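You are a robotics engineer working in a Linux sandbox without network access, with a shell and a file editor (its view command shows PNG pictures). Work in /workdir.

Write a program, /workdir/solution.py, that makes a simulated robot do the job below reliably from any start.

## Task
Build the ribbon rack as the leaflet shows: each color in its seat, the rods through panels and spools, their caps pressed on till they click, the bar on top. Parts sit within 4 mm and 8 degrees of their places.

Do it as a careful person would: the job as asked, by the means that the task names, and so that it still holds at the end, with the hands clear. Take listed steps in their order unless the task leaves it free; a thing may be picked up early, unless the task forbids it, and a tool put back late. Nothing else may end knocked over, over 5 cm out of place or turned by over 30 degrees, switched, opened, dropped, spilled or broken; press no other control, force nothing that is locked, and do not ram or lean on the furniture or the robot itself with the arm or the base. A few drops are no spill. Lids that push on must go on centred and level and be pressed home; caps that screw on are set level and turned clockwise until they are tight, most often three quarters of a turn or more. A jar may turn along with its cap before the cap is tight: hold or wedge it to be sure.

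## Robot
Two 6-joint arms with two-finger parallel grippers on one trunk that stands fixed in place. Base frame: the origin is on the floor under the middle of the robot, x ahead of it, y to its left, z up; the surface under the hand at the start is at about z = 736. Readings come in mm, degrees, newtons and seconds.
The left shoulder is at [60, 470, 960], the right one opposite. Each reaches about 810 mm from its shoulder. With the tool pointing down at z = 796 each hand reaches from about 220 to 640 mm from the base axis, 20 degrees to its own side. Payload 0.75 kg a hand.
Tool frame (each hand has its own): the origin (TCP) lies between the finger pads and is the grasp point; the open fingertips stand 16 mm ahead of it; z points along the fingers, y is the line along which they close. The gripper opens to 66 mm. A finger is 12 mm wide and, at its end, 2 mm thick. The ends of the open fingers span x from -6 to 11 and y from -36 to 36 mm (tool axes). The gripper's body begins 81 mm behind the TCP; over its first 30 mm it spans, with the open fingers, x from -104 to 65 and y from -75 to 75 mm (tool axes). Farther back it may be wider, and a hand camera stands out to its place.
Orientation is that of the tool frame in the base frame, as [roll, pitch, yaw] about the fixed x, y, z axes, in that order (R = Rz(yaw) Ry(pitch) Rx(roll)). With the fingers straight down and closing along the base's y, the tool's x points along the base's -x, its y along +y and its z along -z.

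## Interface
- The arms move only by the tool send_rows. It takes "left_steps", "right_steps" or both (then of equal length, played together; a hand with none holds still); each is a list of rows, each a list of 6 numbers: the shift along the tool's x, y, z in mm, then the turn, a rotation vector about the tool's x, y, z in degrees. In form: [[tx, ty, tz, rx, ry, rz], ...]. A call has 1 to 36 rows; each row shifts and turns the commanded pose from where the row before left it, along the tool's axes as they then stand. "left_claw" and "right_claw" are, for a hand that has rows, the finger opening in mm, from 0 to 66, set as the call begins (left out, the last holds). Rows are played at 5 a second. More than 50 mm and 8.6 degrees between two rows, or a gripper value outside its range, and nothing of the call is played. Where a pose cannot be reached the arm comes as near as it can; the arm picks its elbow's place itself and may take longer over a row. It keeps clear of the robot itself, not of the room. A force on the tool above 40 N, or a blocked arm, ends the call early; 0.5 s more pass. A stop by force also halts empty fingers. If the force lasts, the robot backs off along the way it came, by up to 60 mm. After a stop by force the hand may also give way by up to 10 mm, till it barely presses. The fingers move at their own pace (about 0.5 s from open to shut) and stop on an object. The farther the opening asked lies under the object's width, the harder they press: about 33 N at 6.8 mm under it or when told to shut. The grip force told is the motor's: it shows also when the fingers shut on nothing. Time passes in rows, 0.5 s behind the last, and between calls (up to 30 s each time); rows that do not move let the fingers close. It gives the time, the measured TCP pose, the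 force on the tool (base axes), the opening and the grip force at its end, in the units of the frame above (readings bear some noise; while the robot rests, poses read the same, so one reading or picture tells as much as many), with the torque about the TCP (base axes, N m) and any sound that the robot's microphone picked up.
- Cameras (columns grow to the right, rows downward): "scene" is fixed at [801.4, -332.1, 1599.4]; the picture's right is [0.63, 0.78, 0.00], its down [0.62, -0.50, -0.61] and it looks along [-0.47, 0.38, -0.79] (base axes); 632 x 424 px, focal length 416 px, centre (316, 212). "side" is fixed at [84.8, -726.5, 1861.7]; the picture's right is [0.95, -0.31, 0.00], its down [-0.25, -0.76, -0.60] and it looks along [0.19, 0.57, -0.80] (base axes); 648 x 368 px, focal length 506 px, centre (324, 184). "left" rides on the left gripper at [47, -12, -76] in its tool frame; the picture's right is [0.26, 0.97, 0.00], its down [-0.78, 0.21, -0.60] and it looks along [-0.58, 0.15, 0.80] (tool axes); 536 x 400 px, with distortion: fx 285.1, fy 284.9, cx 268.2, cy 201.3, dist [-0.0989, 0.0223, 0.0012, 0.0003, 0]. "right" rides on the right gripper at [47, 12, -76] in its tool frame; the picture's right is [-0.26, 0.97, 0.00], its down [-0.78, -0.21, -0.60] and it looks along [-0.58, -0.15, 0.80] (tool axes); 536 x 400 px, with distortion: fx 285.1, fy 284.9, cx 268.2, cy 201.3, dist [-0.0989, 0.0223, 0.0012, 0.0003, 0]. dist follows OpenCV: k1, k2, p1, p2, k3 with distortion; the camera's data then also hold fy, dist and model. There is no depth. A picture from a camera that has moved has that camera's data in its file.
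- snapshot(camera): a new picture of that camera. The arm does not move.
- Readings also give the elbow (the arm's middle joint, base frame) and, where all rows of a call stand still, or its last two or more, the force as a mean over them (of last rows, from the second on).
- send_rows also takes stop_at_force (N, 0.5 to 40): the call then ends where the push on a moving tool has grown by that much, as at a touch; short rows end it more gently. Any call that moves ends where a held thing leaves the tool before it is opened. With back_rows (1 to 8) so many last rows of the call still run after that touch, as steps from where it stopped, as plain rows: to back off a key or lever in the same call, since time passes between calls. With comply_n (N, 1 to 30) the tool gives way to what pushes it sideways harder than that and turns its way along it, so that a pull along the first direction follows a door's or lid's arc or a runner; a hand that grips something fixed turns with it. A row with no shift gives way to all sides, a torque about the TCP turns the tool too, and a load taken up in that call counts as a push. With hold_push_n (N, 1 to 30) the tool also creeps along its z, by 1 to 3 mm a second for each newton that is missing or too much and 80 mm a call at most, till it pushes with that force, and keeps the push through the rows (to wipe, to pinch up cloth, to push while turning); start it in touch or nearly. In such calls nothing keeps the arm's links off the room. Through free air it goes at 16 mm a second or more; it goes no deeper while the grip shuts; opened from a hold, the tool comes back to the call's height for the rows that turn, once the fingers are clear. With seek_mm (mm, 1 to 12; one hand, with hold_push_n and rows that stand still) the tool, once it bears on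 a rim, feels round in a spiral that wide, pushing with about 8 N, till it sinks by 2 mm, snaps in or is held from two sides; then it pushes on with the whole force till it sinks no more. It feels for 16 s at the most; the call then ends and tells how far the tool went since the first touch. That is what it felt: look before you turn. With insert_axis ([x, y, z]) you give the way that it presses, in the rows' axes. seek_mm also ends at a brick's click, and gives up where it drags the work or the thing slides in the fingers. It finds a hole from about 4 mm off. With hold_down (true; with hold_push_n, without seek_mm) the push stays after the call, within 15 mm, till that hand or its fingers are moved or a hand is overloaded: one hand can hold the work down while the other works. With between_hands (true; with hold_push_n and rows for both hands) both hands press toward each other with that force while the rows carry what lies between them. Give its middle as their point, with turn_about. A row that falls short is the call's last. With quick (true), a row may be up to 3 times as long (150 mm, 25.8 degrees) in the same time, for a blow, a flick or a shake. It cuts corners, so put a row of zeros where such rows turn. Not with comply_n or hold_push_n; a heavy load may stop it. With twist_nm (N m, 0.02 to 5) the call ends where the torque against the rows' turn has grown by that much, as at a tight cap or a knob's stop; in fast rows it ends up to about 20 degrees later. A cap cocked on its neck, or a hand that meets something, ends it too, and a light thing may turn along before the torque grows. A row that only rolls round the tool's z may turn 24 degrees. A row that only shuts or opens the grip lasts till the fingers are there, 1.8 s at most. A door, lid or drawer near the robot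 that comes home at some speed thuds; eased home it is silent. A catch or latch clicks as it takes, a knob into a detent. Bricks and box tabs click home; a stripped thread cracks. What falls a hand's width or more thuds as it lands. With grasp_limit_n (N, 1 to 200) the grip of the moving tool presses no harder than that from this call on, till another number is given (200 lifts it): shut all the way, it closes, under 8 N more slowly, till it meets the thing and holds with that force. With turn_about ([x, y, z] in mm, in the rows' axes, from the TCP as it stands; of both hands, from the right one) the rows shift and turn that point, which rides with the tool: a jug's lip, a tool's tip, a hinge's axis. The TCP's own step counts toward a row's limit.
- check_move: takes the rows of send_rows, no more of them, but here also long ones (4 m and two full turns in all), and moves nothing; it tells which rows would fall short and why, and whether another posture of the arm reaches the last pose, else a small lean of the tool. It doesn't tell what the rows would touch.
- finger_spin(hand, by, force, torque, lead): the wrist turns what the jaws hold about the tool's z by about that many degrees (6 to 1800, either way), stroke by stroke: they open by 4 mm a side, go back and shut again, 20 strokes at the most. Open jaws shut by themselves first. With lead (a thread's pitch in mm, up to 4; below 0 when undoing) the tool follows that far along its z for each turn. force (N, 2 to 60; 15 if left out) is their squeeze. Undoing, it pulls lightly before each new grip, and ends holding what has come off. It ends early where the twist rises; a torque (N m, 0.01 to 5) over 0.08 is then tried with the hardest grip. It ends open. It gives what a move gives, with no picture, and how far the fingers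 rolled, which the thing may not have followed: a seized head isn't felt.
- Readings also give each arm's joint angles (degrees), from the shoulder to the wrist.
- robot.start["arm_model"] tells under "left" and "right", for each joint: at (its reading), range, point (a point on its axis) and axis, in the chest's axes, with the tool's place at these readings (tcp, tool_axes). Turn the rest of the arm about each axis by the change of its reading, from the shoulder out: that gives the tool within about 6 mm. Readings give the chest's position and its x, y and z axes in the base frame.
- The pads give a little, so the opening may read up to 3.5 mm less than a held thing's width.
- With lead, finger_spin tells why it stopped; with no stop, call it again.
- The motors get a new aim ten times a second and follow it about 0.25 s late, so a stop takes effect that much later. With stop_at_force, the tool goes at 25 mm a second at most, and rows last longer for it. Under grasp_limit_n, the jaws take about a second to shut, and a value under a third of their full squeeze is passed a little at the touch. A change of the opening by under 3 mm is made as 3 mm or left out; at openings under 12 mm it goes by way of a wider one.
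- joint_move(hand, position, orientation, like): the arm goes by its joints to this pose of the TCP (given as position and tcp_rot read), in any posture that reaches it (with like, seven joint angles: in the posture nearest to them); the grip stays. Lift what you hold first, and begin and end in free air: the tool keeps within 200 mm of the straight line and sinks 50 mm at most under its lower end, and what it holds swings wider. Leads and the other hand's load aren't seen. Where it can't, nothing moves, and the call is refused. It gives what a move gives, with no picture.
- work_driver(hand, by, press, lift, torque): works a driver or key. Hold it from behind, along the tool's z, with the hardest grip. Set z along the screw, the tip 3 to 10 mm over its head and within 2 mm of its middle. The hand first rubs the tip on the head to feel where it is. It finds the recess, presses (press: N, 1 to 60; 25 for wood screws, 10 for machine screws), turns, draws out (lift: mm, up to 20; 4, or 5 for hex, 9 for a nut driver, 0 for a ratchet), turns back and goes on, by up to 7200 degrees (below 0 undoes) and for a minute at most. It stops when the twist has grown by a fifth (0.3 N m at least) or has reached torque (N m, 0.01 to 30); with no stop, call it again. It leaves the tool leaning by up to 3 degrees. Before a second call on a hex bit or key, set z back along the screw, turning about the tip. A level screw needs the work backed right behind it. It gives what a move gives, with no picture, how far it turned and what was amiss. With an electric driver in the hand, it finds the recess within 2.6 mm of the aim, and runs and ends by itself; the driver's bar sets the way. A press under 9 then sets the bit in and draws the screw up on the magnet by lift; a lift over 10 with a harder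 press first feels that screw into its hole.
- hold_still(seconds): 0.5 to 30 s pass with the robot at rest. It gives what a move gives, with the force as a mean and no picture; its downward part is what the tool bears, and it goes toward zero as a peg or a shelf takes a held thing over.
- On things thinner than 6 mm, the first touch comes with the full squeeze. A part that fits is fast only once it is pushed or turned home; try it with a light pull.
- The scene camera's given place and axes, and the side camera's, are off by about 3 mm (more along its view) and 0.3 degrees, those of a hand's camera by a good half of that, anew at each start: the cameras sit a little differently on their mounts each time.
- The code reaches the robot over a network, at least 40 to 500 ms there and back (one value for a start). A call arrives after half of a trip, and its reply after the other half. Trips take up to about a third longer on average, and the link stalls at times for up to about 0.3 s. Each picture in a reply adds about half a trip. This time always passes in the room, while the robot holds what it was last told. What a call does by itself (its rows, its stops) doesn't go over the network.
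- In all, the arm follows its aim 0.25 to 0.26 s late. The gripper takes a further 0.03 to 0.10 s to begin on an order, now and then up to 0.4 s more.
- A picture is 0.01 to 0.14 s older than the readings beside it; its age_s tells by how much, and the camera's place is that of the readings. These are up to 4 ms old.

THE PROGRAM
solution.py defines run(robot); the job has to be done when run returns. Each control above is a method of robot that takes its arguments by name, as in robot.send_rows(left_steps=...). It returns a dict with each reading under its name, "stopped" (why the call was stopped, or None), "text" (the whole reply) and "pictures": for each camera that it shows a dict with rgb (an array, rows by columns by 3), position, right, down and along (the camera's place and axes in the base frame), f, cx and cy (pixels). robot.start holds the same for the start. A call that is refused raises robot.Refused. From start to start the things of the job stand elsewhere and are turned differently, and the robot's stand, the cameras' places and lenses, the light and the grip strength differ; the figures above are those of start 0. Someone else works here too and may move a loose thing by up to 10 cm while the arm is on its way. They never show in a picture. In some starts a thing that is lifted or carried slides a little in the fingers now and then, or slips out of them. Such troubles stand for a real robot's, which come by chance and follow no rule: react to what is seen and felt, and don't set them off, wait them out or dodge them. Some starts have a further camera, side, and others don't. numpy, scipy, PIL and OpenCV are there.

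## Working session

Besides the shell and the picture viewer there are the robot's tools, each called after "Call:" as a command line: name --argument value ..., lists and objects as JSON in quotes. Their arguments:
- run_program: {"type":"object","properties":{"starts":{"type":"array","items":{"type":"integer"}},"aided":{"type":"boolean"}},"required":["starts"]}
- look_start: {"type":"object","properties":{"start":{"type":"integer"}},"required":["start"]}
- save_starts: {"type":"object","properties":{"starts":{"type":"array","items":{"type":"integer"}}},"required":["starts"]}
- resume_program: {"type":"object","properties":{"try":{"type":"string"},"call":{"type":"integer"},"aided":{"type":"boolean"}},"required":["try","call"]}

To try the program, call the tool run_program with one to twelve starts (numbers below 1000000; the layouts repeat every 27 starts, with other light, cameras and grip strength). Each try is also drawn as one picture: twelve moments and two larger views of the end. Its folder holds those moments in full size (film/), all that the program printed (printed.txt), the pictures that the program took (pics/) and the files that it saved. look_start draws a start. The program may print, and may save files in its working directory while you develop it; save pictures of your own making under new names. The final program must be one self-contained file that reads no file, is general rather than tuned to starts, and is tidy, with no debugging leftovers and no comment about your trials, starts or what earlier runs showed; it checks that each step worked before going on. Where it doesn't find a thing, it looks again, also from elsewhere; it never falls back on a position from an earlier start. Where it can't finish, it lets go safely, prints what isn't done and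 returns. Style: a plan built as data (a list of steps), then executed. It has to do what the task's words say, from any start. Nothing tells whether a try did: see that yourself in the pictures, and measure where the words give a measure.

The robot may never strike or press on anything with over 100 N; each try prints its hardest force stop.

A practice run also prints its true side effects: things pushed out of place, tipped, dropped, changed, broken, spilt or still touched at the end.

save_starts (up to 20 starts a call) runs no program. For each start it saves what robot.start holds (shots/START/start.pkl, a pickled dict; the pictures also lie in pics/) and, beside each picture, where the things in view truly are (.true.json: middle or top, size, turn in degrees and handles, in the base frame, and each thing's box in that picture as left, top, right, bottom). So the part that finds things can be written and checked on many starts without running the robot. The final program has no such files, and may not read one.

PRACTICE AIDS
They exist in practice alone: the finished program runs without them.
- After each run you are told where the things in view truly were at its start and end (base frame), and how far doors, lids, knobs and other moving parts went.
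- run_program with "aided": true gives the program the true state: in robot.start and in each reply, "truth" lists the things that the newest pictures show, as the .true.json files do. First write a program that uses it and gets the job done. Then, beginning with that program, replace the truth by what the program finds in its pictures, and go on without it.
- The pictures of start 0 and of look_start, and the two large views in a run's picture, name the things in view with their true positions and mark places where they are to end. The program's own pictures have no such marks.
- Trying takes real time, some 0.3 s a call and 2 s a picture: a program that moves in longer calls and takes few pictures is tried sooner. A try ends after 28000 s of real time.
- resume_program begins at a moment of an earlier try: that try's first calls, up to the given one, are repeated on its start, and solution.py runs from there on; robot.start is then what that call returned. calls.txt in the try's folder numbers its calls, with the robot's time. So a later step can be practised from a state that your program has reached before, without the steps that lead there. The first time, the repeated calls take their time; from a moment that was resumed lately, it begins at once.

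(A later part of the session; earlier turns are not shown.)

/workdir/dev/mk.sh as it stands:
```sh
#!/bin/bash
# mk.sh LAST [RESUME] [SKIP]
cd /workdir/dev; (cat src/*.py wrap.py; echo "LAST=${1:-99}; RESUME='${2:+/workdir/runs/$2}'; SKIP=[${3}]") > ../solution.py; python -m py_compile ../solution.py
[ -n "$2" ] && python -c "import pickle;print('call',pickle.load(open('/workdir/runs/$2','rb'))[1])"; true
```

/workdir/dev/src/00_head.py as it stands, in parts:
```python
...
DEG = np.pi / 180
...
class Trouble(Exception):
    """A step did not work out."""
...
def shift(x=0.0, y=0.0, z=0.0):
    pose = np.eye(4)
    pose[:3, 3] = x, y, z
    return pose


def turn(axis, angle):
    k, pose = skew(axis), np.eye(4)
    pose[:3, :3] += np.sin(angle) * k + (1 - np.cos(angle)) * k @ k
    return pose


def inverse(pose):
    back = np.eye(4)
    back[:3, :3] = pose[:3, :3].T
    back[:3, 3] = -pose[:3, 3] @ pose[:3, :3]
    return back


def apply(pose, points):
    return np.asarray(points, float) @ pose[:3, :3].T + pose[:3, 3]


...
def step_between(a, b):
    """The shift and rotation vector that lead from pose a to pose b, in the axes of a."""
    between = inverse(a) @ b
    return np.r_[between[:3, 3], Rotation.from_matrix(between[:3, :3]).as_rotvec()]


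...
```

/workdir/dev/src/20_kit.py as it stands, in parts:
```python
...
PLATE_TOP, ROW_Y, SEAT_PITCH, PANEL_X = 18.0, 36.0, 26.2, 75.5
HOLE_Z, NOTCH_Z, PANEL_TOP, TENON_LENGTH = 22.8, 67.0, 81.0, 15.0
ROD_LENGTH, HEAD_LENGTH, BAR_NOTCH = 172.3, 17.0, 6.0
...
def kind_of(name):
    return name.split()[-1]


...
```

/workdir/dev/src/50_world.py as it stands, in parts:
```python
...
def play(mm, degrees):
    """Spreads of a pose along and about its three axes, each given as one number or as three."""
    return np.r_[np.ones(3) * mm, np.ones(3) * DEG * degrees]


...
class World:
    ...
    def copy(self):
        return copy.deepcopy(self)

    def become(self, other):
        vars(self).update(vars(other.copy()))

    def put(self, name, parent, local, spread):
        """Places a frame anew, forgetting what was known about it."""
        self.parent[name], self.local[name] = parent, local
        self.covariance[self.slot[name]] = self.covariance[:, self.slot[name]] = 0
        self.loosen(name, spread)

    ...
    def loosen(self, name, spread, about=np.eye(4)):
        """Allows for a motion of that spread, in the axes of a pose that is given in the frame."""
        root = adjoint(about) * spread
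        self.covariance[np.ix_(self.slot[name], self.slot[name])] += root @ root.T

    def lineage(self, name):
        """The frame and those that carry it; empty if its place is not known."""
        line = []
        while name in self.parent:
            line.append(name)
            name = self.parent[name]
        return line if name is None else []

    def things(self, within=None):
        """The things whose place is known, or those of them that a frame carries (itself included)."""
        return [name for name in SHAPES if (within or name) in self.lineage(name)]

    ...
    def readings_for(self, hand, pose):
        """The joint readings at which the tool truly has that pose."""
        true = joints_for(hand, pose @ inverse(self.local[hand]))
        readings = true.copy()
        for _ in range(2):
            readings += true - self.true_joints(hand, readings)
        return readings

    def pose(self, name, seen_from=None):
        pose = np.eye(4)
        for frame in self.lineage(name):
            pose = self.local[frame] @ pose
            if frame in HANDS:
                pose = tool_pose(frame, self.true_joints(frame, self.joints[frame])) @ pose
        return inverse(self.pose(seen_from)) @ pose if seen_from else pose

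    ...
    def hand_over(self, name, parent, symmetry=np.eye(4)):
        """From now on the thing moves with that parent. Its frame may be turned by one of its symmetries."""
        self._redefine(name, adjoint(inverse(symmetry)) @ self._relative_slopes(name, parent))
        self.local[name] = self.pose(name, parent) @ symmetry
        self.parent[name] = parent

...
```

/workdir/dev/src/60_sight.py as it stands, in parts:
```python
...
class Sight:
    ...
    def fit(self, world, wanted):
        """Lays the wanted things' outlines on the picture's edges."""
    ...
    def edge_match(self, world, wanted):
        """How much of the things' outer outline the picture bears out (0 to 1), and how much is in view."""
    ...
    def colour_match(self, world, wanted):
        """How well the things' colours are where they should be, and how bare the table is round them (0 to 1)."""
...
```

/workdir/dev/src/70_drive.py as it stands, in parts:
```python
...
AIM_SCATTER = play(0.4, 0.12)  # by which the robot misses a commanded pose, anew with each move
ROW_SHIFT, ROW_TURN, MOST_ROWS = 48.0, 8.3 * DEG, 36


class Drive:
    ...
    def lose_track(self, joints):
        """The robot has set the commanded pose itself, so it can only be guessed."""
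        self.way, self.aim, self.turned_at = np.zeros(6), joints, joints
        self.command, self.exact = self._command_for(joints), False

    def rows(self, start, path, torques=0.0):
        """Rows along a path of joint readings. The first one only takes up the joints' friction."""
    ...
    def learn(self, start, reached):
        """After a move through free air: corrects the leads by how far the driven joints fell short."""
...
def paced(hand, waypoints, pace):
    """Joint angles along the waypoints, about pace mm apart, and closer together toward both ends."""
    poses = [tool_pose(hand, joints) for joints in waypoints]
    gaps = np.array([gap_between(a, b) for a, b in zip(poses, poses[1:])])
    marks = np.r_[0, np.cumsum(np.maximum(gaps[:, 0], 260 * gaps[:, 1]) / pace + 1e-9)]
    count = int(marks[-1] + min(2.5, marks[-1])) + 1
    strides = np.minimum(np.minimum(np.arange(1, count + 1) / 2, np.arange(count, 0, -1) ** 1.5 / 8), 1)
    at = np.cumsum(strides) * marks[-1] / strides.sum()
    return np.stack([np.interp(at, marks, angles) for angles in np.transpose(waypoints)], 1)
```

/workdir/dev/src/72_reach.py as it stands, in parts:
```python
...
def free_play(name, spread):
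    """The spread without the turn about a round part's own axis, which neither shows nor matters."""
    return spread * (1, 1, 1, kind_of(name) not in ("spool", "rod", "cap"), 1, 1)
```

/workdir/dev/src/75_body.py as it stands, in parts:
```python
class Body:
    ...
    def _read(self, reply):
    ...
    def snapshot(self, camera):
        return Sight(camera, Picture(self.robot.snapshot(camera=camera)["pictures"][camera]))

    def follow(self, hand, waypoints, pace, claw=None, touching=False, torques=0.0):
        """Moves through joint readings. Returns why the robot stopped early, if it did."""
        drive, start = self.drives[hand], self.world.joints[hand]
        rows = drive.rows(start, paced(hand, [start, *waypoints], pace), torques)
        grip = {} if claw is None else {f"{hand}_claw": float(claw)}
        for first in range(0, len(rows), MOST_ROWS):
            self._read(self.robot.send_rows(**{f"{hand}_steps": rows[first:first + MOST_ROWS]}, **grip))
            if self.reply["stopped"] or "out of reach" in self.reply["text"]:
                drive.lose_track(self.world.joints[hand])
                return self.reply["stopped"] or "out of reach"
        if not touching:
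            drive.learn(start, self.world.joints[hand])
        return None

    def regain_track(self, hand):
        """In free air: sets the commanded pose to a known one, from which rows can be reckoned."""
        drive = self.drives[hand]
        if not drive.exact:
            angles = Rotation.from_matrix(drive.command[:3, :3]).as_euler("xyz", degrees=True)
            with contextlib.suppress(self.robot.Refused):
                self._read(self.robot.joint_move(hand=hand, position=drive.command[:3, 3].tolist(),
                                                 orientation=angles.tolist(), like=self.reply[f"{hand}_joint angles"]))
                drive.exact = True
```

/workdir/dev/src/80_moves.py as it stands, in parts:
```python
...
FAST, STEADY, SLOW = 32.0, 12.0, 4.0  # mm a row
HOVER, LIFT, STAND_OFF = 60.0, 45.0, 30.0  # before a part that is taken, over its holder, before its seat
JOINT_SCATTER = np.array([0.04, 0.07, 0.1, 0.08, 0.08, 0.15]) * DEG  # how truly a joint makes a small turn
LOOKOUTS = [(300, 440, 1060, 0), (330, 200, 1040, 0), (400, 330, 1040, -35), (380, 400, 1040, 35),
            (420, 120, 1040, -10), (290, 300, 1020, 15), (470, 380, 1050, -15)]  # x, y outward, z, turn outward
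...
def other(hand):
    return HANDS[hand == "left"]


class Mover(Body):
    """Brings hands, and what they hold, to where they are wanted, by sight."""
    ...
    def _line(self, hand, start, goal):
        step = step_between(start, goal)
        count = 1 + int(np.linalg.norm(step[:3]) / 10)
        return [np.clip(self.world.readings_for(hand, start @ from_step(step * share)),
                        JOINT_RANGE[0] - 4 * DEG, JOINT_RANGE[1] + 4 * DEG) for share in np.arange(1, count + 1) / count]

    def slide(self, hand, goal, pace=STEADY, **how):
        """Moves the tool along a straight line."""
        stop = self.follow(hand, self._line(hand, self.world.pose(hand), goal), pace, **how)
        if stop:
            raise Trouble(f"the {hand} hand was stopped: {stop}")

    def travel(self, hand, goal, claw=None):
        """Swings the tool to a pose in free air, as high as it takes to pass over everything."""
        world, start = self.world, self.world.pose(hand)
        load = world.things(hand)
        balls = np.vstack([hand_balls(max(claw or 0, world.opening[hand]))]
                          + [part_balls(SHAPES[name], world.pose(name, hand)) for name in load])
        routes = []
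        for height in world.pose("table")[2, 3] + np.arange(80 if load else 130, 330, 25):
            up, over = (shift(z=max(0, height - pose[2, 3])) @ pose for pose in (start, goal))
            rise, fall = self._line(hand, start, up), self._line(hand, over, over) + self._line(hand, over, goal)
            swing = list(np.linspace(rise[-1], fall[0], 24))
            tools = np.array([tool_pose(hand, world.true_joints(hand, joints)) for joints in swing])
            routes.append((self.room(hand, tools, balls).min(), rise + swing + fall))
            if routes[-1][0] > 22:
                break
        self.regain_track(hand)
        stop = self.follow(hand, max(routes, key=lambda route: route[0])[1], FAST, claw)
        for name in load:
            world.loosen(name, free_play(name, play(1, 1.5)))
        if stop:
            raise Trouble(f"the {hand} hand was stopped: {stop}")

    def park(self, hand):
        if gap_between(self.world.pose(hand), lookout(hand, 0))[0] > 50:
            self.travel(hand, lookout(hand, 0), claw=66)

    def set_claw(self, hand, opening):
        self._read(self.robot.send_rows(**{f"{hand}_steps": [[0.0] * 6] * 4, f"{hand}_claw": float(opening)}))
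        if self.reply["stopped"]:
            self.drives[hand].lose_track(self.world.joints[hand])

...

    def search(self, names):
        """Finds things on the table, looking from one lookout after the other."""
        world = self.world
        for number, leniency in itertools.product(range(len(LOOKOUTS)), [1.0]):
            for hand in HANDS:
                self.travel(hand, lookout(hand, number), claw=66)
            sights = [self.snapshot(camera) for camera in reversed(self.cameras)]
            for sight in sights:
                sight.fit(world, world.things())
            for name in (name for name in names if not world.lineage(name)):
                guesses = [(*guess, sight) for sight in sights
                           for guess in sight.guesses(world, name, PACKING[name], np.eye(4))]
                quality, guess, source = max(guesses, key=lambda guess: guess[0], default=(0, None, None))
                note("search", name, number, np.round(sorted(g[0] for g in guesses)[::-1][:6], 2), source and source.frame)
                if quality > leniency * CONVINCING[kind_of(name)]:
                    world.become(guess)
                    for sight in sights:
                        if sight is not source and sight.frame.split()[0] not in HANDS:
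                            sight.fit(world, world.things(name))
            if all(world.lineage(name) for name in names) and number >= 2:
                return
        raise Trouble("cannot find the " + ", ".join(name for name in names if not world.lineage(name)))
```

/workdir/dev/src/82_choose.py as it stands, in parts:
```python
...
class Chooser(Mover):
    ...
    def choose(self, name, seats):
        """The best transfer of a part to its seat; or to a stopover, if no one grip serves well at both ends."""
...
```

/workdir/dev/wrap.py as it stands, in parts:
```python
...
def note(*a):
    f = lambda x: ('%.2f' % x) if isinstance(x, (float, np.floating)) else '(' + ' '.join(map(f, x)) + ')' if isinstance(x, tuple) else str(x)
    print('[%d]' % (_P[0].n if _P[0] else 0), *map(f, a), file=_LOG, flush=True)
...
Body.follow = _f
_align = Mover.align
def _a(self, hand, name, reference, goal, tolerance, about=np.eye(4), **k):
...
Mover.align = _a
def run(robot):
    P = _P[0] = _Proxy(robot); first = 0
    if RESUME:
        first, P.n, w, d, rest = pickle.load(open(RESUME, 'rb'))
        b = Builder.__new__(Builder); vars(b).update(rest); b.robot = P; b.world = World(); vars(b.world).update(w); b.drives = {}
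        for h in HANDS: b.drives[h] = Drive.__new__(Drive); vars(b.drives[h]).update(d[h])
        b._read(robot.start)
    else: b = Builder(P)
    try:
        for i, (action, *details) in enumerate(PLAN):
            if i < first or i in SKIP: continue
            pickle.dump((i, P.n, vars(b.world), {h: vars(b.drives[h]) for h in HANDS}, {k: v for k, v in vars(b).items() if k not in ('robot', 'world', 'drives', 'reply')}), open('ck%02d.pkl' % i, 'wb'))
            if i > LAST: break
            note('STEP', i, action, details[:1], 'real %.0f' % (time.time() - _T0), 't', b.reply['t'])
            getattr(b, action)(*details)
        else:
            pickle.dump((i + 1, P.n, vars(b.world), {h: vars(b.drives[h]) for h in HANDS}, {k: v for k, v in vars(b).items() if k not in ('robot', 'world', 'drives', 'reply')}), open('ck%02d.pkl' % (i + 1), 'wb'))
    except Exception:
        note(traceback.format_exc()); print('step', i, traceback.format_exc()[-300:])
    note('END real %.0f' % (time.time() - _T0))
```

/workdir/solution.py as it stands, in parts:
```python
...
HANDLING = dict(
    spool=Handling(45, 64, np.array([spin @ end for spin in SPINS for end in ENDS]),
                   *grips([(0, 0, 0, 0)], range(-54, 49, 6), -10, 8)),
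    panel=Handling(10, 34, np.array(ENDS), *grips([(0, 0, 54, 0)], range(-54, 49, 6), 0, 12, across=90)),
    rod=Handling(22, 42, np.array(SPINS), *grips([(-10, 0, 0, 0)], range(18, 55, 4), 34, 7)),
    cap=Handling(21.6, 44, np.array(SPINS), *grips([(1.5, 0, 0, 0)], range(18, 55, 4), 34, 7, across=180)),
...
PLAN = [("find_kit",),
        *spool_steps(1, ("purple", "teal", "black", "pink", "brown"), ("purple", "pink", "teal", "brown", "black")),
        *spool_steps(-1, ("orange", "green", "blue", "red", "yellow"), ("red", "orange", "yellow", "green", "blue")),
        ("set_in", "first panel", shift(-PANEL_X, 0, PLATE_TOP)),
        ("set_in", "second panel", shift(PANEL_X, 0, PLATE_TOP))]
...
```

View /workdir/start0/pics/000_scene.png

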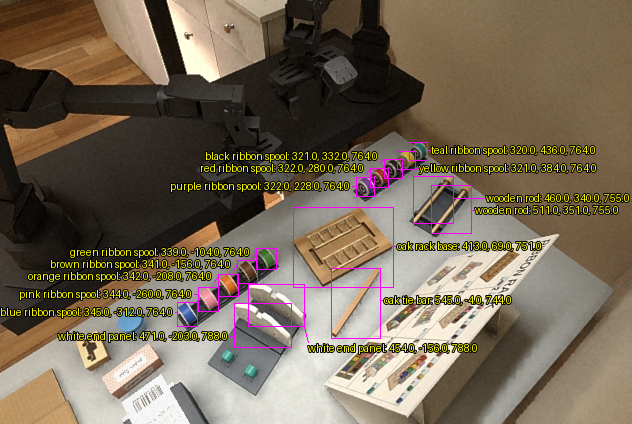

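```bash
cd /workdir/dev; cp -r src src_bak3
python - <<'E'
import re
p='src/75_body.py';s=open(p).read()
a=s.index('    def follow(');b=s.index('    def regain_track')
s=s[:a]+'''    def send(self, rows, **claws):
        """Plays the rows of one hand or of both."""
        count = max(map(len, rows.values()))
        for first in range(0, count, MOST_ROWS):
            steps = {f"{hand}_steps": (own + [STILL] * (count - len(own)))[first:first + MOST_ROWS]
                     for hand, own in rows.items()}
            self._read(self.robot.send_rows(**steps, **{f"{hand}_claw": float(claws[hand]) for hand in claws}))
            if self.reply["stopped"] or "out of reach" in self.reply["text"]:
                for hand in rows:
                    self.drives[hand].lose_track(self.world.joints[hand])
                raise Trouble(f"a move was cut short: {self.reply['stopped'] or 'out of reach'}")

    def follow(self, hand, waypoints, pace, claw=None, touching=False):
        """Moves through joint readings."""
        drive, start = self.drives[hand], self.world.joints[hand]
        self.send({hand: drive.rows(start, paced(hand, [start, *waypoints], pace))},
                  **({} if claw is None else {hand: claw}))
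        if not touching:
            drive.learn(start, self.world.joints[hand])

    def set_claw(self, hand, opening):
        self.send({hand: [STILL] * 4}, **{hand: opening})

'''+s[b:]
open(p,'w').write(s)

p='src/70_drive.py';s=open(p).read()
s=s.replace('ROW_SHIFT, ROW_TURN, MOST_ROWS = 48.0, 8.3 * DEG, 36\n','ROW_SHIFT, ROW_TURN, MOST_ROWS = 48.0, 8.3 * DEG, 36\nSTILL = [0.0] * 6\n')
s=s.replace('''    marks = np.r_[0, np.cumsum(np.maximum(gaps[:, 0], 260 * gaps[:, 1]) / pace + 1e-9)]
''','''    lengths = np.c_[gaps * (1, 260), 200 * np.abs(np.diff(waypoints, axis=0))].max(1)
    marks = np.r_[0, np.cumsum(lengths / pace + 1e-9)]
''')
open(p,'w').write(s)

p='src/80_moves.py';s=open(p).read()
s=s.replace('''JOINT_SCATTER = np.array([0.04, 0.07, 0.1, 0.08, 0.08, 0.15]) * DEG  # how truly a joint makes a small turn
''','''RUN_UP, LEAST_RUN = 16.0, 0.4 * DEG
WELL_MATCHED = 0.5
''')
a=s.index('    def slide(');b=s.index('    def travel(')
s=s[:a]+'''    def slide(self, hand, goal, pace=STEADY, **how):
        """Moves the tool along a straight line."""
        self.follow(hand, self._line(hand, self.world.pose(hand), goal), pace, **how)

'''+s[b:]
s=s.replace('''        stop = self.follow(hand, max(routes, key=lambda route: route[0])[1], FAST, claw)
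        for name in load:
            world.loosen(name, free_play(name, play(1, 1.5)))
        if stop:
            raise Trouble(f"the {hand} hand was stopped: {stop}")
''','''        for name in load:
            world.loosen(name, free_play(name, play(1, 1.5)))
        self.follow(hand, max(routes, key=lambda route: route[0])[1], FAST, claw)
''')
a=s.index('    def set_claw(');b=s.index('    def search(')
s=s[:a]+'''    def approach(self, hand, goal, way, **how):
        """Comes to a tool pose from one side, by a run-up in which every joint turns and so takes up its friction."""
        end = self.world.readings_for(hand, goal)
        run = end - self.world.readings_for(hand, shift(*RUN_UP * way) @ goal)
        run = np.where(run < -LEAST_RUN / 5, -1, 1) * np.maximum(np.abs(run), LEAST_RUN)
        self.follow(hand, [end - run, end], STEADY, **how)

    def align(self, hand, goal, way, tip, points, tolerance):
        """Approaches a tool pose till some points, given in a frame that rides on the tool, are where it wants them."""
        goal = inverse(self.world.pose("table")) @ goal
        for attempt in range(6):
            wanted = self.world.pose("table") @ goal
            self.approach(hand, wanted, way)
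            miss = apply(inverse(wanted @ tip) @ self.world.pose(hand) @ tip, points) - points
            note("  align", np.abs(miss).max(0), miss.mean(0))
            if np.all(np.abs(miss) < np.multiply(tolerance, 1 + attempt / 5)):
                return

    def pursue(self, sight, name, spreads):
        """Fits a thing with all on it, allowing for ever larger motions till the picture bears it out."""
        trials = []
        for spread in spreads:
            trial = self.world.copy()
            trial.loosen(name, spread)
            sight.fit(trial, trial.things(name))
            match, in_view = sight.edge_match(trial, trial.things(name))
            trials.append((match - 0.08 * len(trials), trial))
            if match > WELL_MATCHED or in_view < 0.1:
                break
        match, best = max(trials, key=lambda trial: trial[0])
        note("   pursue", name, np.array([t[0] for t in trials]), in_view, step_between(self.world.pose(name, sight.frame), best.pose(name, sight.frame)) / play(1, 1))
        self.world.become(best)
        return match

    def look(self, camera, focus):
        """Takes a picture and corrects the world by it: first what the hand holds, then the focus, then the rest."""
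        sight, world = self.snapshot(camera), self.world
        held = world.things(camera)
        for name in held:
            self.pursue(sight, name, [free_play(name, play(0.4, 0.6)), free_play(name, play(5, 12))])
        root = world.lineage(focus)[-2]
        self.pursue(sight, root, [play(0, 0), play((8, 8, 0), (0, 0, 5))])
        sight.fit(world, [name for name in world.things() if name not in held + world.things(root)])
        return sight

'''+s[b:]
open(p,'w').write(s)
E
cat > src/85_build.py <<'E'
# ---------------------------------------------------------------------------------------------------
# The steps of the job

# Per kind of part: its points that enter a seat first, how truly they have to come (along the seat's axes),
# and at which distances from home the way in is checked.
Fitting = collections.namedtuple("Fitting", "points tolerance stages")
FITTING = dict(
    spool=Fitting([(0, -14, -18), (0, 14, -18)], (0.9, 1.5, 2), (-1,)),
    panel=Fitting([(0, -25, -TENON_LENGTH), (0, 25, -TENON_LENGTH)], (0.5, 0.55, 1.8), (9, -1)),
    rod=Fitting([(ROD_LENGTH, 0, 0)], (2, 1, 1), (155, 110, 65, 28, 8, -0.5)),
    cap=Fitting([(-8.5, 0, 0)], (2, 0.8, 0.8), (5,)),
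    bar=Fitting([(-PANEL_X, 0, 0), (PANEL_X, 0, 0)], (0.8, 0.55, 1.8), (9, -1)))


class Builder(Chooser):
    """Carries out the steps of the plan."""

    def find_kit(self):
        self.search(["stand", "second tray", "base", "cradle", "first tray", "bar"])
        if self.world.pose("base")[1, 0] > 0:
            self.world.hand_over("base", "table", turn(Z, np.pi))

    def grasp(self, hand, name, aim):
        """Shuts the fingers on a part, with the tool at that pose on it."""
        world, handling = self.world, HANDLING[kind_of(name)]
        self.travel(hand, world.pose(name) @ aim @ shift(z=-HOVER), claw=66)
        self.look(hand, name)
        way = -(world.pose(name) @ aim)[:3, 2]
        self.approach(hand, world.pose(name) @ aim @ shift(z=-18), way, claw=handling.opening)
        self.look(hand, name)
        self.align(hand, world.pose(name) @ aim, way, np.eye(4), [(3, 0, 10)], (1.3, 1, 1.3))
        self.set_claw(hand, 0)
        note("grasp", name, world.opening[hand], self.reply[f"{hand}_grip_force"])
        if not -5 < world.opening[hand] - handling.width < 3:
            raise Trouble(f"the {name} is not between the fingers")

    def take(self, name, transfer):
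        world, hand, holder = self.world, transfer.hand, self.world.parent[name]
        self.park(other(hand))
        self.grasp(hand, name, transfer.aim)
        world.put(name, hand, inverse(transfer.grip), free_play(name, play(1.5, 2.5)))
        if holder != "table":
            world.loosen(holder, play((1.5, 1.5, 0), (0, 0, 1)))
        self.slide(hand, shift(z=LIFT) @ world.pose(hand), 1.5 * SLOW)
        self.look(hand, "base" if holder == "table" else holder)
        note("in hand", step_between(inverse(transfer.grip), world.local[name]) / play(1, 1))

    def _tool_at(self, name, transfer, distance):
        """The tool's pose that has the part so far before its seat."""
        return (self.world.pose(transfer.seat.holder) @ shift(*distance * transfer.seat.way) @ transfer.goal
                @ self.world.pose(transfer.hand, name))

    def _offset(self, name, seat):
        """How far a part is from its seat, in the holder's axes."""
        return self.world.pose(name, seat.holder)[:3, 3] - seat.pose[:3, 3]

    def enter(self, name, transfer):
        """Lines the held part up with its seat and leads it in."""
        world, hand, seat, fitting = self.world, transfer.hand, transfer.seat, FITTING[kind_of(name)]
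        tool_at = functools.partial(self._tool_at, name, transfer)
        way = world.pose(seat.holder)[:3, :3] @ seat.way
        self.travel(hand, shift(z=12) @ tool_at(seat.entry + STAND_OFF))
        self.look(hand, seat.holder)
        for attempt in range(4):
            self.approach(hand, tool_at(seat.entry + 8), way)
            self.look(hand, seat.holder)
            self.align(hand, tool_at(seat.entry + 2.5), way, world.local[name] @ inverse(transfer.goal) @ seat.pose,
                       fitting.points, fitting.tolerance)
            for distance in fitting.stages:
                self.slide(hand, tool_at(distance), SLOW if kind_of(name) != "rod" else 7, touching=distance < 20)
                world.loosen(seat.holder, play((1.5, 1.5, 0), (0, 0, 0.8)))
                self.look(hand, seat.holder)
                note(" stage", distance, self._offset(name, seat), step_between(seat.pose, world.pose(name, seat.holder) @ inverse(transfer.goal) @ seat.pose)[3:] / DEG)
                if self._offset(name, seat) @ seat.way > max(0, distance) + 3:
                    break
            else:
                return
            self.slide(hand, tool_at(seat.entry + 10), touching=True)
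        raise Trouble(f"the {name} does not go in")

    def let_go(self, hand, name, holder):
        world = self.world
        world.hand_over(name, holder)
        world.loosen(name, free_play(name, play(1.2, 2)))
        self.set_claw(hand, HANDLING[kind_of(name)].width + 10)
        self.slide(hand, world.pose(hand) @ shift(z=-HOVER))
        self.set_claw(hand, 66)
        world.loosen(holder, play((0.7, 0.7, 0), (0, 0, 0.4)))
        return self.look(hand, name)

    def set_in(self, name, seat):
        world, seats = self.world, {step[1]: step[2] for step in PLAN}
        for attempt in range(3):
            transfer = self.choose(name, seats)
            note("choice", transfer.cost, transfer.hand, transfer.seat.holder, transfer.seat.pose[:3, 3])
            if np.isinf(transfer.cost):
                raise Trouble(f"the {name} is out of reach")
            self.take(name, transfer)
            self.enter(name, transfer)
            sight = self.let_go(transfer.hand, name, transfer.seat.holder)
            note("seated", name, self._offset(name, transfer.seat), sight.edge_match(world, [name]), sight.colour_match(world, [name]))
            if transfer.seat is seat:
                return


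E
python - <<'E'
p='/workdir/dev/wrap.py';s=open(p).read()
a=s.index('_align = Mover.align');b=s.index('def run(robot)')
s=s[:a]+s[b:]
s=s.replace("    else: b = Builder(P)\n    try:\n","    else: b = Builder(P)\n    i = -1\n    try:\n        if not RESUME: b.find_kit()\n")
open(p,'w').write(s)
E
./mk.sh 13
```

```text
(no output)
```

Call:
run_program --starts '[0,2,4,5]' --aided true

```text
start 0: the program ran to its end; ended at 475 s after 276 calls; force stops 0; side effects: rack end0 is still touched; picture: runs/018_start0/film.png
truly, at the start (base frame, mm): oak rack base middle [413.0, 69.0, 751.0], turned -98.0 degrees; red ribbon spool middle [322.0, 280.0, 764.0], turned -179.0 degrees; orange ribbon spool middle [342.0, -208.0, 764.0], turned -178.0 degrees; yellow ribbon spool middle [321.0, 384.0, 764.0], turned -179.0 degrees; green ribbon spool middle [339.0, -104.0, 764.0], turned -178.0 degrees; blue ribbon spool middle [345.0, -312.0, 764.0], turned -178.0 degrees; purple ribbon spool middle [322.0, 228.0, 764.0], turned -179.0 degrees; pink ribbon spool middle [344.0, -260.0, 764.0], turned -178.0 degrees; teal ribbon spool middle [320.0, 436.0, 764.0], turned -179.0 degrees; brown ribbon spool middle [341.0, -156.0, 764.0], turned -178.0 degrees; black ribbon spool middle [321.0, 332.0, 764.0], turned -179.0 degrees; white end panel middle [454.0, -156.0, 788.0], turned -70.0 degrees; white end panel middle [471.0, -203.0, 788.0], turned -70.0 degrees; wooden rod middle [460.0, 340.0, 755.0], turned -168.0 degrees; wooden rod middle [511.0, 351.0, 755.0], turned -168.0 degrees; oak tie bar middle [545.0, -4.0, 744.0], turned -74.0 degrees
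truly, at the end (base frame, mm): oak rack base middle [413.0, 69.0, 751.0], turned -97.0 degrees; red ribbon spool middle [384.0, 126.0, 777.0], turned 172.0 degrees; orange ribbon spool middle [380.0, 100.0, 777.0], turned -8.0 degrees; yellow ribbon spool middle [378.0, 74.0, 777.0], turned -7.0 degrees; green ribbon spool middle [374.0, 47.0, 777.0], turned -7.0 degrees; blue ribbon spool middle [371.0, 22.0, 777.0], turned -8.0 degrees; purple ribbon spool middle [457.0, 116.0, 777.0], turned -7.0 degrees; pink ribbon spool middle [452.0, 91.0, 777.0], turned -7.0 degrees; teal ribbon spool middle [448.0, 65.0, 777.0], turned -7.0 degrees; brown ribbon spool middle [446.0, 39.0, 777.0], turned -7.0 degrees; black ribbon spool middle [442.0, 12.0, 777.0], turned -7.0 degrees; white end panel middle [399.0, -5.0, 813.0], turned -97.0 degrees; white end panel middle [471.0, -203.0, 788.0], turned -70.0 degrees; wooden rod middle [460.0, 340.0, 755.0], turned -168.0 degrees; wooden rod middle [511.0, 351.0, 755.0], turned -168.0 degrees; oak tie bar middle [545.0, -4.0, 744.0], turned -74.0 degrees
step 10 b, action)(*details)
    ~~~~~~~~~~~~~~~~~~^^^^^^^^^^
  File "solution.py", line 1418, in set_in
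    self.enter(name, transfer)
    ~~~~~~~~~~^^^^^^^^^^^^^^^^
  File "solution.py", line 1398, in enter
    raise Trouble(f"the {name} does not go in")
<run_path>.Trouble: the first panel does not go in

start 2: the program ran to its end; ended at 500 s after 298 calls; force stops 0; side effects: rack end0 is still touched; picture: runs/018_start2/film.png
truly, at the start (base frame, mm): oak rack base middle [515.0, -17.0, 764.0], turned -85.0 degrees; red ribbon spool middle [350.0, 103.0, 777.0], turned -170.0 degrees; orange ribbon spool middle [386.0, -244.0, 777.0], turned 172.0 degrees; yellow ribbon spool middle [332.0, 206.0, 777.0], turned -170.0 degrees; green ribbon spool middle [400.0, -141.0, 777.0], turned 172.0 degrees; blue ribbon spool middle [372.0, -347.0, 777.0], turned 172.0 degrees; purple ribbon spool middle [359.0, 52.0, 777.0], turned -170.0 degrees; pink ribbon spool middle [379.0, -296.0, 777.0], turned 172.0 degrees; teal ribbon spool middle [323.0, 257.0, 777.0], turned -170.0 degrees; brown ribbon spool middle [393.0, -193.0, 777.0], turned 172.0 degrees; black ribbon spool middle [341.0, 155.0, 777.0], turned -170.0 degrees; white end panel middle [534.0, -181.0, 801.0], turned -92.0 degrees; white end panel middle [532.0, -231.0, 801.0], turned -92.0 degrees; wooden rod middle [502.0, 255.0, 768.0], turned -170.0 degrees; wooden rod middle [554.0, 264.0, 768.0], turned -170.0 degrees; oak tie bar middle [640.0, -64.0, 757.0], turned -102.0 degrees
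truly, at the end (base frame, mm): oak rack base middle [515.0, -16.0, 764.0], turned -85.0 degrees; red ribbon spool middle [475.0, 33.0, 790.0], turned 5.0 degrees; orange ribbon spool middle [477.0, 7.0, 790.0], turned 5.0 degrees; yellow ribbon spool middle [479.0, -20.0, 790.0], turned 4.0 degrees; green ribbon spool middle [480.0, -45.0, 790.0], turned 5.0 degrees; blue ribbon spool middle [483.0, -72.0, 790.0], turned 5.0 degrees; purple ribbon spool middle [546.0, 38.0, 790.0], turned 5.0 degrees; pink ribbon spool middle [549.0, 13.0, 790.0], turned 5.0 degrees; teal ribbon spool middle [550.0, -14.0, 790.0], turned 4.0 degrees; brown ribbon spool middle [552.0, -39.0, 790.0], turned 5.0 degrees; black ribbon spool middle [556.0, -65.0, 790.0], turned 5.0 degrees; white end panel middle [359.0, 67.0, 821.0], turned -79.0 degrees; white end panel middle [532.0, -231.0, 801.0], turned -92.0 degrees; wooden rod middle [502.0, 255.0, 768.0], turned -170.0 degrees; wooden rod middle [554.0, 264.0, 768.0], turned -170.0 degrees; oak tie bar middle [640.0, -64.0, 757.0], turned -102.0 degrees
step 10 b, action)(*details)
    ~~~~~~~~~~~~~~~~~~^^^^^^^^^^
  File "solution.py", line 1418, in set_in
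    self.enter(name, transfer)
    ~~~~~~~~~~^^^^^^^^^^^^^^^^
  File "solution.py", line 1398, in enter
    raise Trouble(f"the {name} does not go in")
<run_path>.Trouble: the first panel does not go in

start 4: the program ran to its end; ended at 88 s after 44 calls; force stops 0; side effects: none; picture: runs/018_start4/film.png
truly, at the start (base frame, mm): oak rack base middle [459.0, 25.0, 753.0], turned 117.0 degrees; red ribbon spool middle [289.0, 170.0, 766.0], turned -175.0 degrees; orange ribbon spool middle [339.0, -245.0, 766.0], turned -168.0 degrees; yellow ribbon spool middle [280.0, 273.0, 766.0], turned -175.0 degrees; green ribbon spool middle [318.0, -143.0, 766.0], turned -168.0 degrees; blue ribbon spool middle [361.0, -346.0, 766.0], turned -168.0 degrees; purple ribbon spool middle [293.0, 118.0, 766.0], turned -175.0 degrees; pink ribbon spool middle [350.0, -295.0, 766.0], turned -168.0 degrees; teal ribbon spool middle [276.0, 325.0, 766.0], turned -175.0 degrees; brown ribbon spool middle [328.0, -194.0, 766.0], turned -168.0 degrees; black ribbon spool middle [285.0, 222.0, 766.0], turned -175.0 degrees; white end panel middle [543.0, -212.0, 789.0], turned -112.0 degrees; white end panel middle [524.0, -258.0, 789.0], turned -112.0 degrees; wooden rod middle [426.0, 287.0, 757.0], turned -171.0 degrees; wooden rod middle [477.0, 295.0, 757.0], turned -171.0 degrees; oak tie bar middle [593.0, 72.0, 746.0], turned -80.0 degrees
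truly, at the end (base frame, mm): oak rack base middle [459.0, 25.0, 753.0], turned 117.0 degrees; red ribbon spool middle [289.0, 170.0, 766.0], turned -175.0 degrees; orange ribbon spool middle [339.0, -245.0, 766.0], turned -168.0 degrees; yellow ribbon spool middle [280.0, 273.0, 766.0], turned -175.0 degrees; green ribbon spool middle [318.0, -143.0, 766.0], turned -168.0 degrees; blue ribbon spool middle [361.0, -346.0, 766.0], turned -168.0 degrees; purple ribbon spool middle [293.0, 118.0, 766.0], turned -175.0 degrees; pink ribbon spool middle [350.0, -295.0, 766.0], turned -168.0 degrees; teal ribbon spool middle [276.0, 325.0, 766.0], turned -175.0 degrees; brown ribbon spool middle [328.0, -194.0, 766.0], turned -168.0 degrees; black ribbon spool middle [285.0, 222.0, 766.0], turned -175.0 degrees; white end panel middle [543.0, -212.0, 789.0], turned -112.0 degrees; white end panel middle [524.0, -258.0, 789.0], turned -112.0 degrees; wooden rod middle [426.0, 287.0, 757.0], turned -171.0 degrees; wooden rod middle [477.0, 295.0, 757.0], turned -171.0 degrees; oak tie bar middle [593.0, 72.0, 746.0], turned -80.0 degrees
step -1 dle", "first tray", "bar"])
    ~~~~~~~~~~~^^^^^^^^^^^^^^^^^^^^^^^^^^^^^^^^^^^^^^^^^^^^^^^^^^^^^^^^^^^^^^^^^
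  File "solution.py", line 1238, in search
    raise Trouble("cannot find the " + ", ".join(name for name in names if not world.lineage(name)))
<run_path>.Trouble: cannot find the first tray

start 5: the program ran to its end; ended at 495 s after 288 calls; force stops 0; side effects: rack end0 is still touched; picture: runs/018_start5/film.png
truly, at the start (base frame, mm): oak rack base middle [462.0, 98.0, 760.0], turned -76.0 degrees; red ribbon spool middle [318.0, 116.0, 773.0], turned -170.0 degrees; orange ribbon spool middle [335.0, -140.0, 773.0], turned -169.0 degrees; yellow ribbon spool middle [300.0, 219.0, 773.0], turned -170.0 degrees; green ribbon spool middle [315.0, -38.0, 773.0], turned -169.0 degrees; blue ribbon spool middle [355.0, -242.0, 773.0], turned -169.0 degrees; purple ribbon spool middle [328.0, 65.0, 773.0], turned -170.0 degrees; pink ribbon spool middle [345.0, -191.0, 773.0], turned -169.0 degrees; teal ribbon spool middle [291.0, 270.0, 773.0], turned -170.0 degrees; brown ribbon spool middle [325.0, -89.0, 773.0], turned -169.0 degrees; black ribbon spool middle [309.0, 167.0, 773.0], turned -170.0 degrees; white end panel middle [491.0, -119.0, 796.0], turned -59.0 degrees; white end panel middle [517.0, -163.0, 796.0], turned -59.0 degrees; wooden rod middle [522.0, 369.0, 764.0], turned -163.0 degrees; wooden rod middle [572.0, 384.0, 764.0], turned -163.0 degrees; oak tie bar middle [589.0, 151.0, 753.0], turned -79.0 degrees
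truly, at the end (base frame, mm): oak rack base middle [462.0, 99.0, 760.0], turned -76.0 degrees; red ribbon spool middle [414.0, 141.0, 785.0], turned -165.0 degrees; orange ribbon spool middle [422.0, 115.0, 785.0], turned -166.0 degrees; yellow ribbon spool middle [428.0, 90.0, 785.0], turned 14.0 degrees; green ribbon spool middle [433.0, 64.0, 785.0], turned -166.0 degrees; blue ribbon spool middle [439.0, 39.0, 785.0], turned 14.0 degrees; purple ribbon spool middle [485.0, 158.0, 785.0], turned 14.0 degrees; pink ribbon spool middle [490.0, 133.0, 785.0], turned 14.0 degrees; teal ribbon spool middle [497.0, 107.0, 785.0], turned 14.0 degrees; brown ribbon spool middle [504.0, 82.0, 785.0], turned -166.0 degrees; black ribbon spool middle [509.0, 57.0, 785.0], turned 14.0 degrees; white end panel middle [323.0, 79.0, 817.0], turned -79.0 degrees; white end panel middle [517.0, -162.0, 796.0], turned -59.0 degrees; wooden rod middle [522.0, 369.0, 764.0], turned -163.0 degrees; wooden rod middle [572.0, 384.0, 764.0], turned -163.0 degrees; oak tie bar middle [589.0, 151.0, 753.0], turned -79.0 degrees
step 10 b, action)(*details)
    ~~~~~~~~~~~~~~~~~~^^^^^^^^^^
  File "solution.py", line 1418, in set_in
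    self.enter(name, transfer)
    ~~~~~~~~~~^^^^^^^^^^^^^^^^
  File "solution.py", line 1398, in enter
    raise Trouble(f"the {name} does not go in")
<run_path>.Trouble: the first panel does not go in
```

```bash
cd /workdir/runs; awk '/STEP 9/,0' 018_start0/log.txt | cut -c1-190 | head -120
```

```text
[217] STEP 9 set_in ['blue spool'] real 479 t 385.30
[217] choice 0.28 right base [ 52.4 -36.   40.8]
[218]   mv r [ 345.3 -314.7  833. ] dq [-35.12 -35.56  62.28  12.35 -14.49 -49.31] short [-0.19  0.08 -0.01  0.13  0.14 -0.11] F [-0.2, 1.4, 2.2] w 65.50
[219]    pursue second tray [0.81] 1.00 [ 0.89  0.97  0.06  0.1  -0.01 -0.08]
[220]   mv r [ 344.5 -313.4  789.9] dq [ 0.14  6.68  1.45  0.27 -8.13 -0.05] short [-0.21 -0.12  0.06  0.29 -0.05 -0.25] F [0.6, 0.6, 2.9] w 65.50
[221]    pursue second tray [0.85] 1.00 [ 0.22 -0.69 -0.76 -0.01 -0.    0.11]
[222]   mv r [ 345.2 -313.4  772.7] dq [-0.04  3.09  0.38  0.54 -3.54 -0.49] short [ 0.13  0.04  0.05 -0.17 -0.04  0.21] F [0.4, 1.4, 1.8] w 65.50
[222]   align [0.24 0.61 0.35] [ 0.24 -0.61 -0.35]
[223] grasp blue spool 45.00 33.00
[224]   mv r [ 344.4 -314.1  817.6] dq [ 0.   -7.44 -1.07 -0.73  8.46  0.9 ] short [-0.04  0.15 -0.09  0.16 -0.15 -0.3 ] F [-0.3, 0.0, -4.5] w 45.00
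[225]    pursue blue spool [0.79] 1.00 [ 0.18 -0.14 -0.33 -0.    0.01 -0.17]
[225]    pursue second tray [0.87] 0.69 [ 0.08  0.01 -0.03 -0.    0.01  0.06]
[225] in hand [ 0.18 -0.14 -0.32  0.    0.01 -0.17]
[226]   mv r [368.2  22.  840.1] dq [ 33.92  37.62 -71.36 -14.39  28.8   48.65] short [-0.24  0.08  0.09 -0.08 -0.15  0.15] F [0.3, 1.0, 2.8] w 45.00
[227]    pursue blue spool [0.48 0.42] 1.00 [-0.07  0.06  0.16 -0.   -0.14  0.14]
[227]    pursue base [0.57] 0.47 [ 0.44 -0.48  0.48 -0.13  0.23  0.05]
[228]   mv r [373.9  18.1 804.2] dq [-0.27  2.6   1.85 -0.23 -4.33  1.22] short [ 0.53 -0.05 -0.04 -0.23 -0.04  0.02] F [0.6, -0.7, 2.2] w 45.00
[229]    pursue blue spool [0.66] 1.00 [-0.01 -0.02  0.01 -0.   -0.02 -0.04]
[229]    pursue base [0.53] 0.59 [ 0.37  0.1  -0.25 -0.12  0.06  0.01]
[230]   mv r [369.8  20.8 800.6] dq [ 0.46  0.43  0.16 -0.17 -0.67  0.01] short [-0.02  0.41 -0.65  0.04  0.52 -0.09] F [2.0, 2.3, 2.6] w 45.00
[230]   align [0.18 0.28 0.93] [ 0.17 -0.28  0.9 ]
[231]   mv r [371.8  21.5 785.9] dq [-0.01  1.93 -0.28 -0.15 -1.31  0.33] short [ 0.04  0.41 -0.33  0.33  0.46  0.23] F [-6.9, -10.1, 5.3] w 45.00
[232]    pursue blue spool [0.76] 0.96 [ 0.1  -0.06 -0.1   0.   -0.03 -0.08]
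[232]    pursue base [0.51] 0.58 [-0.33 -0.52 -0.09 -0.02  0.01  0.19]
[232]  stage -1 [-0.56  2.08  1.76] [0.46 0.43 0.14]
[234]   mv r [359.8  20.6 840.2] dq [ 1.18 -6.42  0.71  0.41  5.8  -0.08] short [ 0.03 -0.27  0.43  0.13 -0.35 -0.28] F [0.1, -1.0, -4.5] w 54.90
[236]    pursue base [0.58] 0.95 [-0.36  0.24  0.15 -0.    0.04 -0.1 ]
[236] seated blue spool [-0.42 -0.03  0.59] (0.85 0.95) (0.90 0.00)
[236] STEP 10 set_in ['first panel'] real 519 t 416.20
[236] choice 3.34 right base [75.5  0.  18. ]
[237]   mv r [ 447.8 -163.7  868.7] dq [-22.89 -19.32  29.24   8.55 -11.56  37.07] short [ 0.14  0.24 -0.69 -0.14  0.65 -0.03] F [0.5, -0.3, 2.0] w 65.90
[238]    pursue stand [0.83] 0.86 [ 0.16 -1.19 -0.32 -0.14  0.18 -0.03]
[239]   mv r [ 453.5 -159.6  827.8] dq [-0.25  5.06 -0.21  0.07 -4.35 -0.17] short [-0.07 -0.08  0.01 -0.04  0.04 -0.07] F [-1.0, -1.2, 2.0] w 34.00
[240]    pursue stand [0.78] 0.70 [-0.22 -0.46  0.31 -0.04  0.01  0.1 ]
[241]   mv r [ 457.1 -158.9  811.3] dq [-0.16  2.04 -0.01 -0.03 -2.08 -0.13] short [ 0.   -0.08  0.3   0.06 -0.27  0.27] F [-6.5, -4.4, 1.9] w 34.00
[241]   align [0.8  0.01 0.51] [-0.8  -0.01 -0.51]
[242] grasp first panel 8.90 32.50
[243]   mv r [ 459.1 -158.9  856. ] dq [ 0.   -4.26 -2.1   0.22  6.34 -0.37] short [-0.   -0.23  0.26 -0.08 -0.1   0.03] F [-2.0, -0.8, -5.4] w 8.90
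[244]    pursue first panel [0.9] 0.51 [ 0.4   0.77 -0.82 -0.27 -0.   -0.25]
[244]    pursue stand [0.73] 0.64 [ 0.6  -0.03 -0.16  0.05 -0.04 -0.1 ]
[244] in hand [ 0.39  0.75 -0.78 -0.27 -0.   -0.25]
[245]   mv r [405.6  -9.6 867. ] dq [ 16.94  17.25 -33.89  -5.    20.9   44.4 ] short [-0.01 -0.09  0.07  0.19  0.16  0.1 ] F [1.2, 1.3, 2.4] w 8.90
[246]    pursue first panel [0.83] 0.51 [ 0.12  0.56 -0.46 -0.38  0.12 -0.21]
[246]    pursue base [0.6] 0.39 [-0.43 -0.48  0.02  0.07  0.21 -0.03]
[247]   mv r [404.8  -8.5 835. ] dq [ 0.32  1.75  3.13 -0.57 -4.82  1.03] short [ 0.03 -0.06  0.3  -0.07 -0.14 -0.17] F [1.3, -0.2, 1.0] w 8.90
[248]    pursue first panel [0.81] 0.51 [-0.08 -0.04  0.02 -0.15  0.05  0.01]
[248]    pursue base [0.53] 0.29 [ 0.27 -0.24 -0.22  0.04 -0.07  0.03]
[249]   mv r [403.   -9.5 826.5] dq [ 0.12  0.27  0.8  -0.32 -0.93  0.09] short [-0.11 -0.23  0.03  0.1  -0.21  0.09] F [-2.6, -4.2, 0.8] w 8.90
[249]   align [1.23 1.25 2.13] [ 1.14 -1.25 -2.1 ]
[250]   mv r [404.6  -9.1 829.4] dq [-0.12 -0.22  0.01  0.11 -0.2   0.09] short [ 0.14  0.06  0.06 -0.31 -0.04 -0.01] F [2.0, 2.1, 1.9] w 8.90
[250]   align [0.34 0.11 0.88] [-0.24  0.11  0.78]
[251]   mv r [404.5  -8.8 825.7] dq [ 0.14  0.69  0.53 -0.36 -1.13  0.16] short [-0.04  0.42  0.28  0.14 -0.6   0.06] F [-3.4, -4.7, 7.1] w 8.90
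[252]    pursue first panel [0.86] 0.48 [-0.07  0.02 -0.01 -0.12  0.11  0.11]
[252]    pursue base [0.5] 0.25 [-0.07  0.04 -0.07  0.08 -0.07 -0.09]
[252]  stage 9 [-0.15  0.61 14.78] [0.04 0.11 0.25]
[253]   mv r [403.6  -8.7 834.8] dq [ 0.06 -0.65 -0.76  0.04  1.56  0.07] short [-0.11 -0.35  0.43  0.15 -0.35  0.07] F [0.5, -1.1, -5.4] w 8.90
[254]   mv r [404.   -8.9 835.1] dq [-0.11 -0.2   0.54  0.14 -0.6   0.11] short [-0.06 -0.12  0.44  0.13 -0.49 -0.09] F [1.2, 0.2, 2.5] w 8.90
[255]    pursue first panel [0.86] 0.51 [ 0.02 -0.11 -0.02 -0.17  0.01 -0.02]
[255]    pursue base [0.48 0.41] 0.29 [ 0.26  0.21  0.35  0.04 -0.01 -0.01]
[256]   mv r [405.1 -10.  828.2] dq [-0.01  0.13  0.97 -0.11 -1.32  0.12] short [ 0.11 -0.22  0.35  0.09 -0.36 -0.08] F [-2.1, -2.0, 0.9] w 8.90
[256]   align [1.2  1.21 0.44] [ 1.11  1.21 -0.44]
[257]   mv r [403.6  -9.  829.2] dq [ 0.11 -0.22  0.33  0.1  -0.35 -0.08] short [-0.09  0.18 -0.26  0.2   0.16 -0.08] F [1.4, 1.0, 2.1] w 8.90
[257]   align [0.1  0.14 0.64] [ 0.06 -0.14  0.55]
[258]   mv r [404.5  -8.9 825.5] dq [-0.09  0.81  0.21  0.14 -0.92  0.1 ] short [ 0.12  0.46  0.18 -0.26 -0.44  0.2 ] F [-5.0, -6.9, 6.9] w 8.90
[259]    pursue first panel [0.84] 0.48 [-0.04 -0.01  0.09 -0.12  0.02  0.17]
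[259]    pursue base [0.49 0.42] 0.25 [-0.16 -0.26 -0.09  0.06 -0.08  0.06]
[259]  stage 9 [-0.19  0.57 14.57] [-0.27  0.28  0.05]
[260]   mv r [403.   -8.7 835.5] dq [ 0.21 -0.67 -0.74 -0.32  1.58  0.11] short [ 0.03 -0.03 -0.   -0.32  0.    0.11] F [-0.6, -1.2, -5.0] w 8.90
[261]   mv r [402.8  -7.1 834.1] dq [ 0.02  0.12  0.11 -0.33 -0.25  0.15] short [-0.1   0.03 -0.02 -0.23  0.31 -0.05] F [1.2, 2.1, 2.3] w 8.90
[262]    pursue first panel [0.85] 0.51 [-0.04 -0.12 -0.02 -0.18  0.05 -0.05]
[262]    pursue base [0.46 0.38] 0.29 [-0.12  0.02  0.1   0.03  0.    0.06]
[263]   mv r [403.   -9.2 828.4] dq [-0.03  0.36  0.42 -0.47 -0.53  0.11] short [-0.08  0.14 -0.32  0.11  0.15 -0.29] F [1.9, 0.5, 2.4] w 8.90
[263]   align [0.46 0.59 0.19] [ 0.39 -0.59 -0.15]
[264]   mv r [403.2  -9.5 829.4] dq [-0.08  0.15 -0.33  0.11  0.16 -0.3 ] short [-0.09  0.1  -0.04  0.21 -0.23 -0.2 ] F [1.2, -0.1, 2.1] w 8.90
[264]   align [0.86 0.31 0.94] [ 0.82 -0.31  0.89]
[265]   mv r [402.8  -8.9 829.4] dq [-0.09  0.11 -0.05  0.21 -0.23 -0.2 ] short [-0.12  0.31 -0.45  0.13  0.26 -0.2 ] F [1.2, 2.2, 2.3] w 8.90
[265]   align [0.02 0.75 0.9 ] [-0.02 -0.75  0.84]
[266]   mv r [404.5  -8.8 825.6] dq [-0.12  0.94  0.01  0.07 -0.82 -0.01] short [ 0.03  0.56  0.    0.05 -0.24  0.19] F [-2.1, -2.4, 6.8] w 8.90
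[267]    pursue first panel [0.82] 0.48 [ 0.    0.   -0.01 -0.01 -0.06  0.13]
[267]    pursue base [0.43 0.37] 0.25 [ 0.61  0.52 -0.37  0.1  -0.19  0.15]
[267]  stage 9 [-0.96  0.2  14.78] [0.14 0.33 0.11]
[268]   mv r [403.9 -10.2 835.1] dq [-0.01 -0.54 -1.    0.08  1.88 -0.22] short [-0.    0.34 -0.86  0.08  0.62 -0.02] F [-0.7, 0.4, -4.4] w 8.90
[269]   mv r [406.1  -9.6 834.9] dq [-0.    0.48 -0.74  0.08  0.37  0.02] short [ 0.13 -0.11  0.36  0.09 -0.24  0.12] F [1.9, 1.2, 2.6] w 8.90
[270]    pursue first panel [0.87] 0.51 [ 0.02 -0.05 -0.04  0.02  0.   -0.08]
[270]    pursue base [0.49 0.41] 0.28 [-0.32 -0.15 -0.03  0.03  0.06 -0.08]
[271]   mv r [402.7 -10.6 826. ] dq [ 0.15  0.26  0.75  0.06 -1.04  0.27] short [-0.1  -0.03 -0.44  0.15 -0.03 -0.13] F [-6.7, -10.0, 0.6] w 8.90
[271]   align [2.42 1.55 2.58] [ 2.42 -1.55 -2.55]
[272]   mv r [405.4  -8.9 827.8] dq [-0.1  -0.02 -0.46  0.15 -0.02 -0.14] short [ 0.15 -0.33  0.51 -0.23 -0.25  0.06] F [2.2, 2.2, 1.5] w 8.90
[272]   align [0.4  0.71 0.86] [-0.32  0.71 -0.77]
[273]   mv r [405.1  -9.3 829. ] dq [ 0.15 -0.32  0.5  -0.23 -0.24  0.06] short [ 0.09  0.07 -0.05 -0.04  0.11  0.16] F [2.0, 2.6, 2.1] w 8.90
[273]   align [0.06 0.77 0.45] [-0.03  0.77  0.44]
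[274]   mv r [406.7  -8.8 824.5] dq [ 0.09  0.7   0.41 -0.1  -0.97  0.34] short [ 0.11  0.25  0.36  0.2  -0.24  0.14] F [1.0, 0.4, 4.5] w 8.90
[275]    pursue first panel [0.81] 0.48 [-0.03 -0.05  0.04 -0.14 -0.03  0.1 ]
[275]    pursue base [0.46 0.39] 0.24 [ 0.09 -0.23  0.09  0.   -0.02 -0.11]
[275]  stage 9 [-0.86  2.89 13.42] [0.22 0.18 0.25]
[276]   mv r [403.9  -8.6 838. ] dq [ 0.18 -1.03 -0.33  0.18  1.65  0.12] short [-0.01 -0.    0.4  -0.11 -0.43  0.12] F [-0.1, 0.4, -4.3] w 8.90
[276] Traceback (most recent call last):
  File "solution.py", line 1501, in run
    getattr(b, action)(*details)
    ~~~~~~~~~~~~~~~~~~^^^^^^^^^^
  File "solution.py", line 1418, in set_in
    self.enter(name, transfer)
    ~~~~~~~~~~^^^^^^^^^^^^^^^^
  File "solution.py", line 1398, in enter
    raise Trouble(f"the {name} does not go in")
<run_path>.Trouble: the first panel does not go in

[276] END real 617
```

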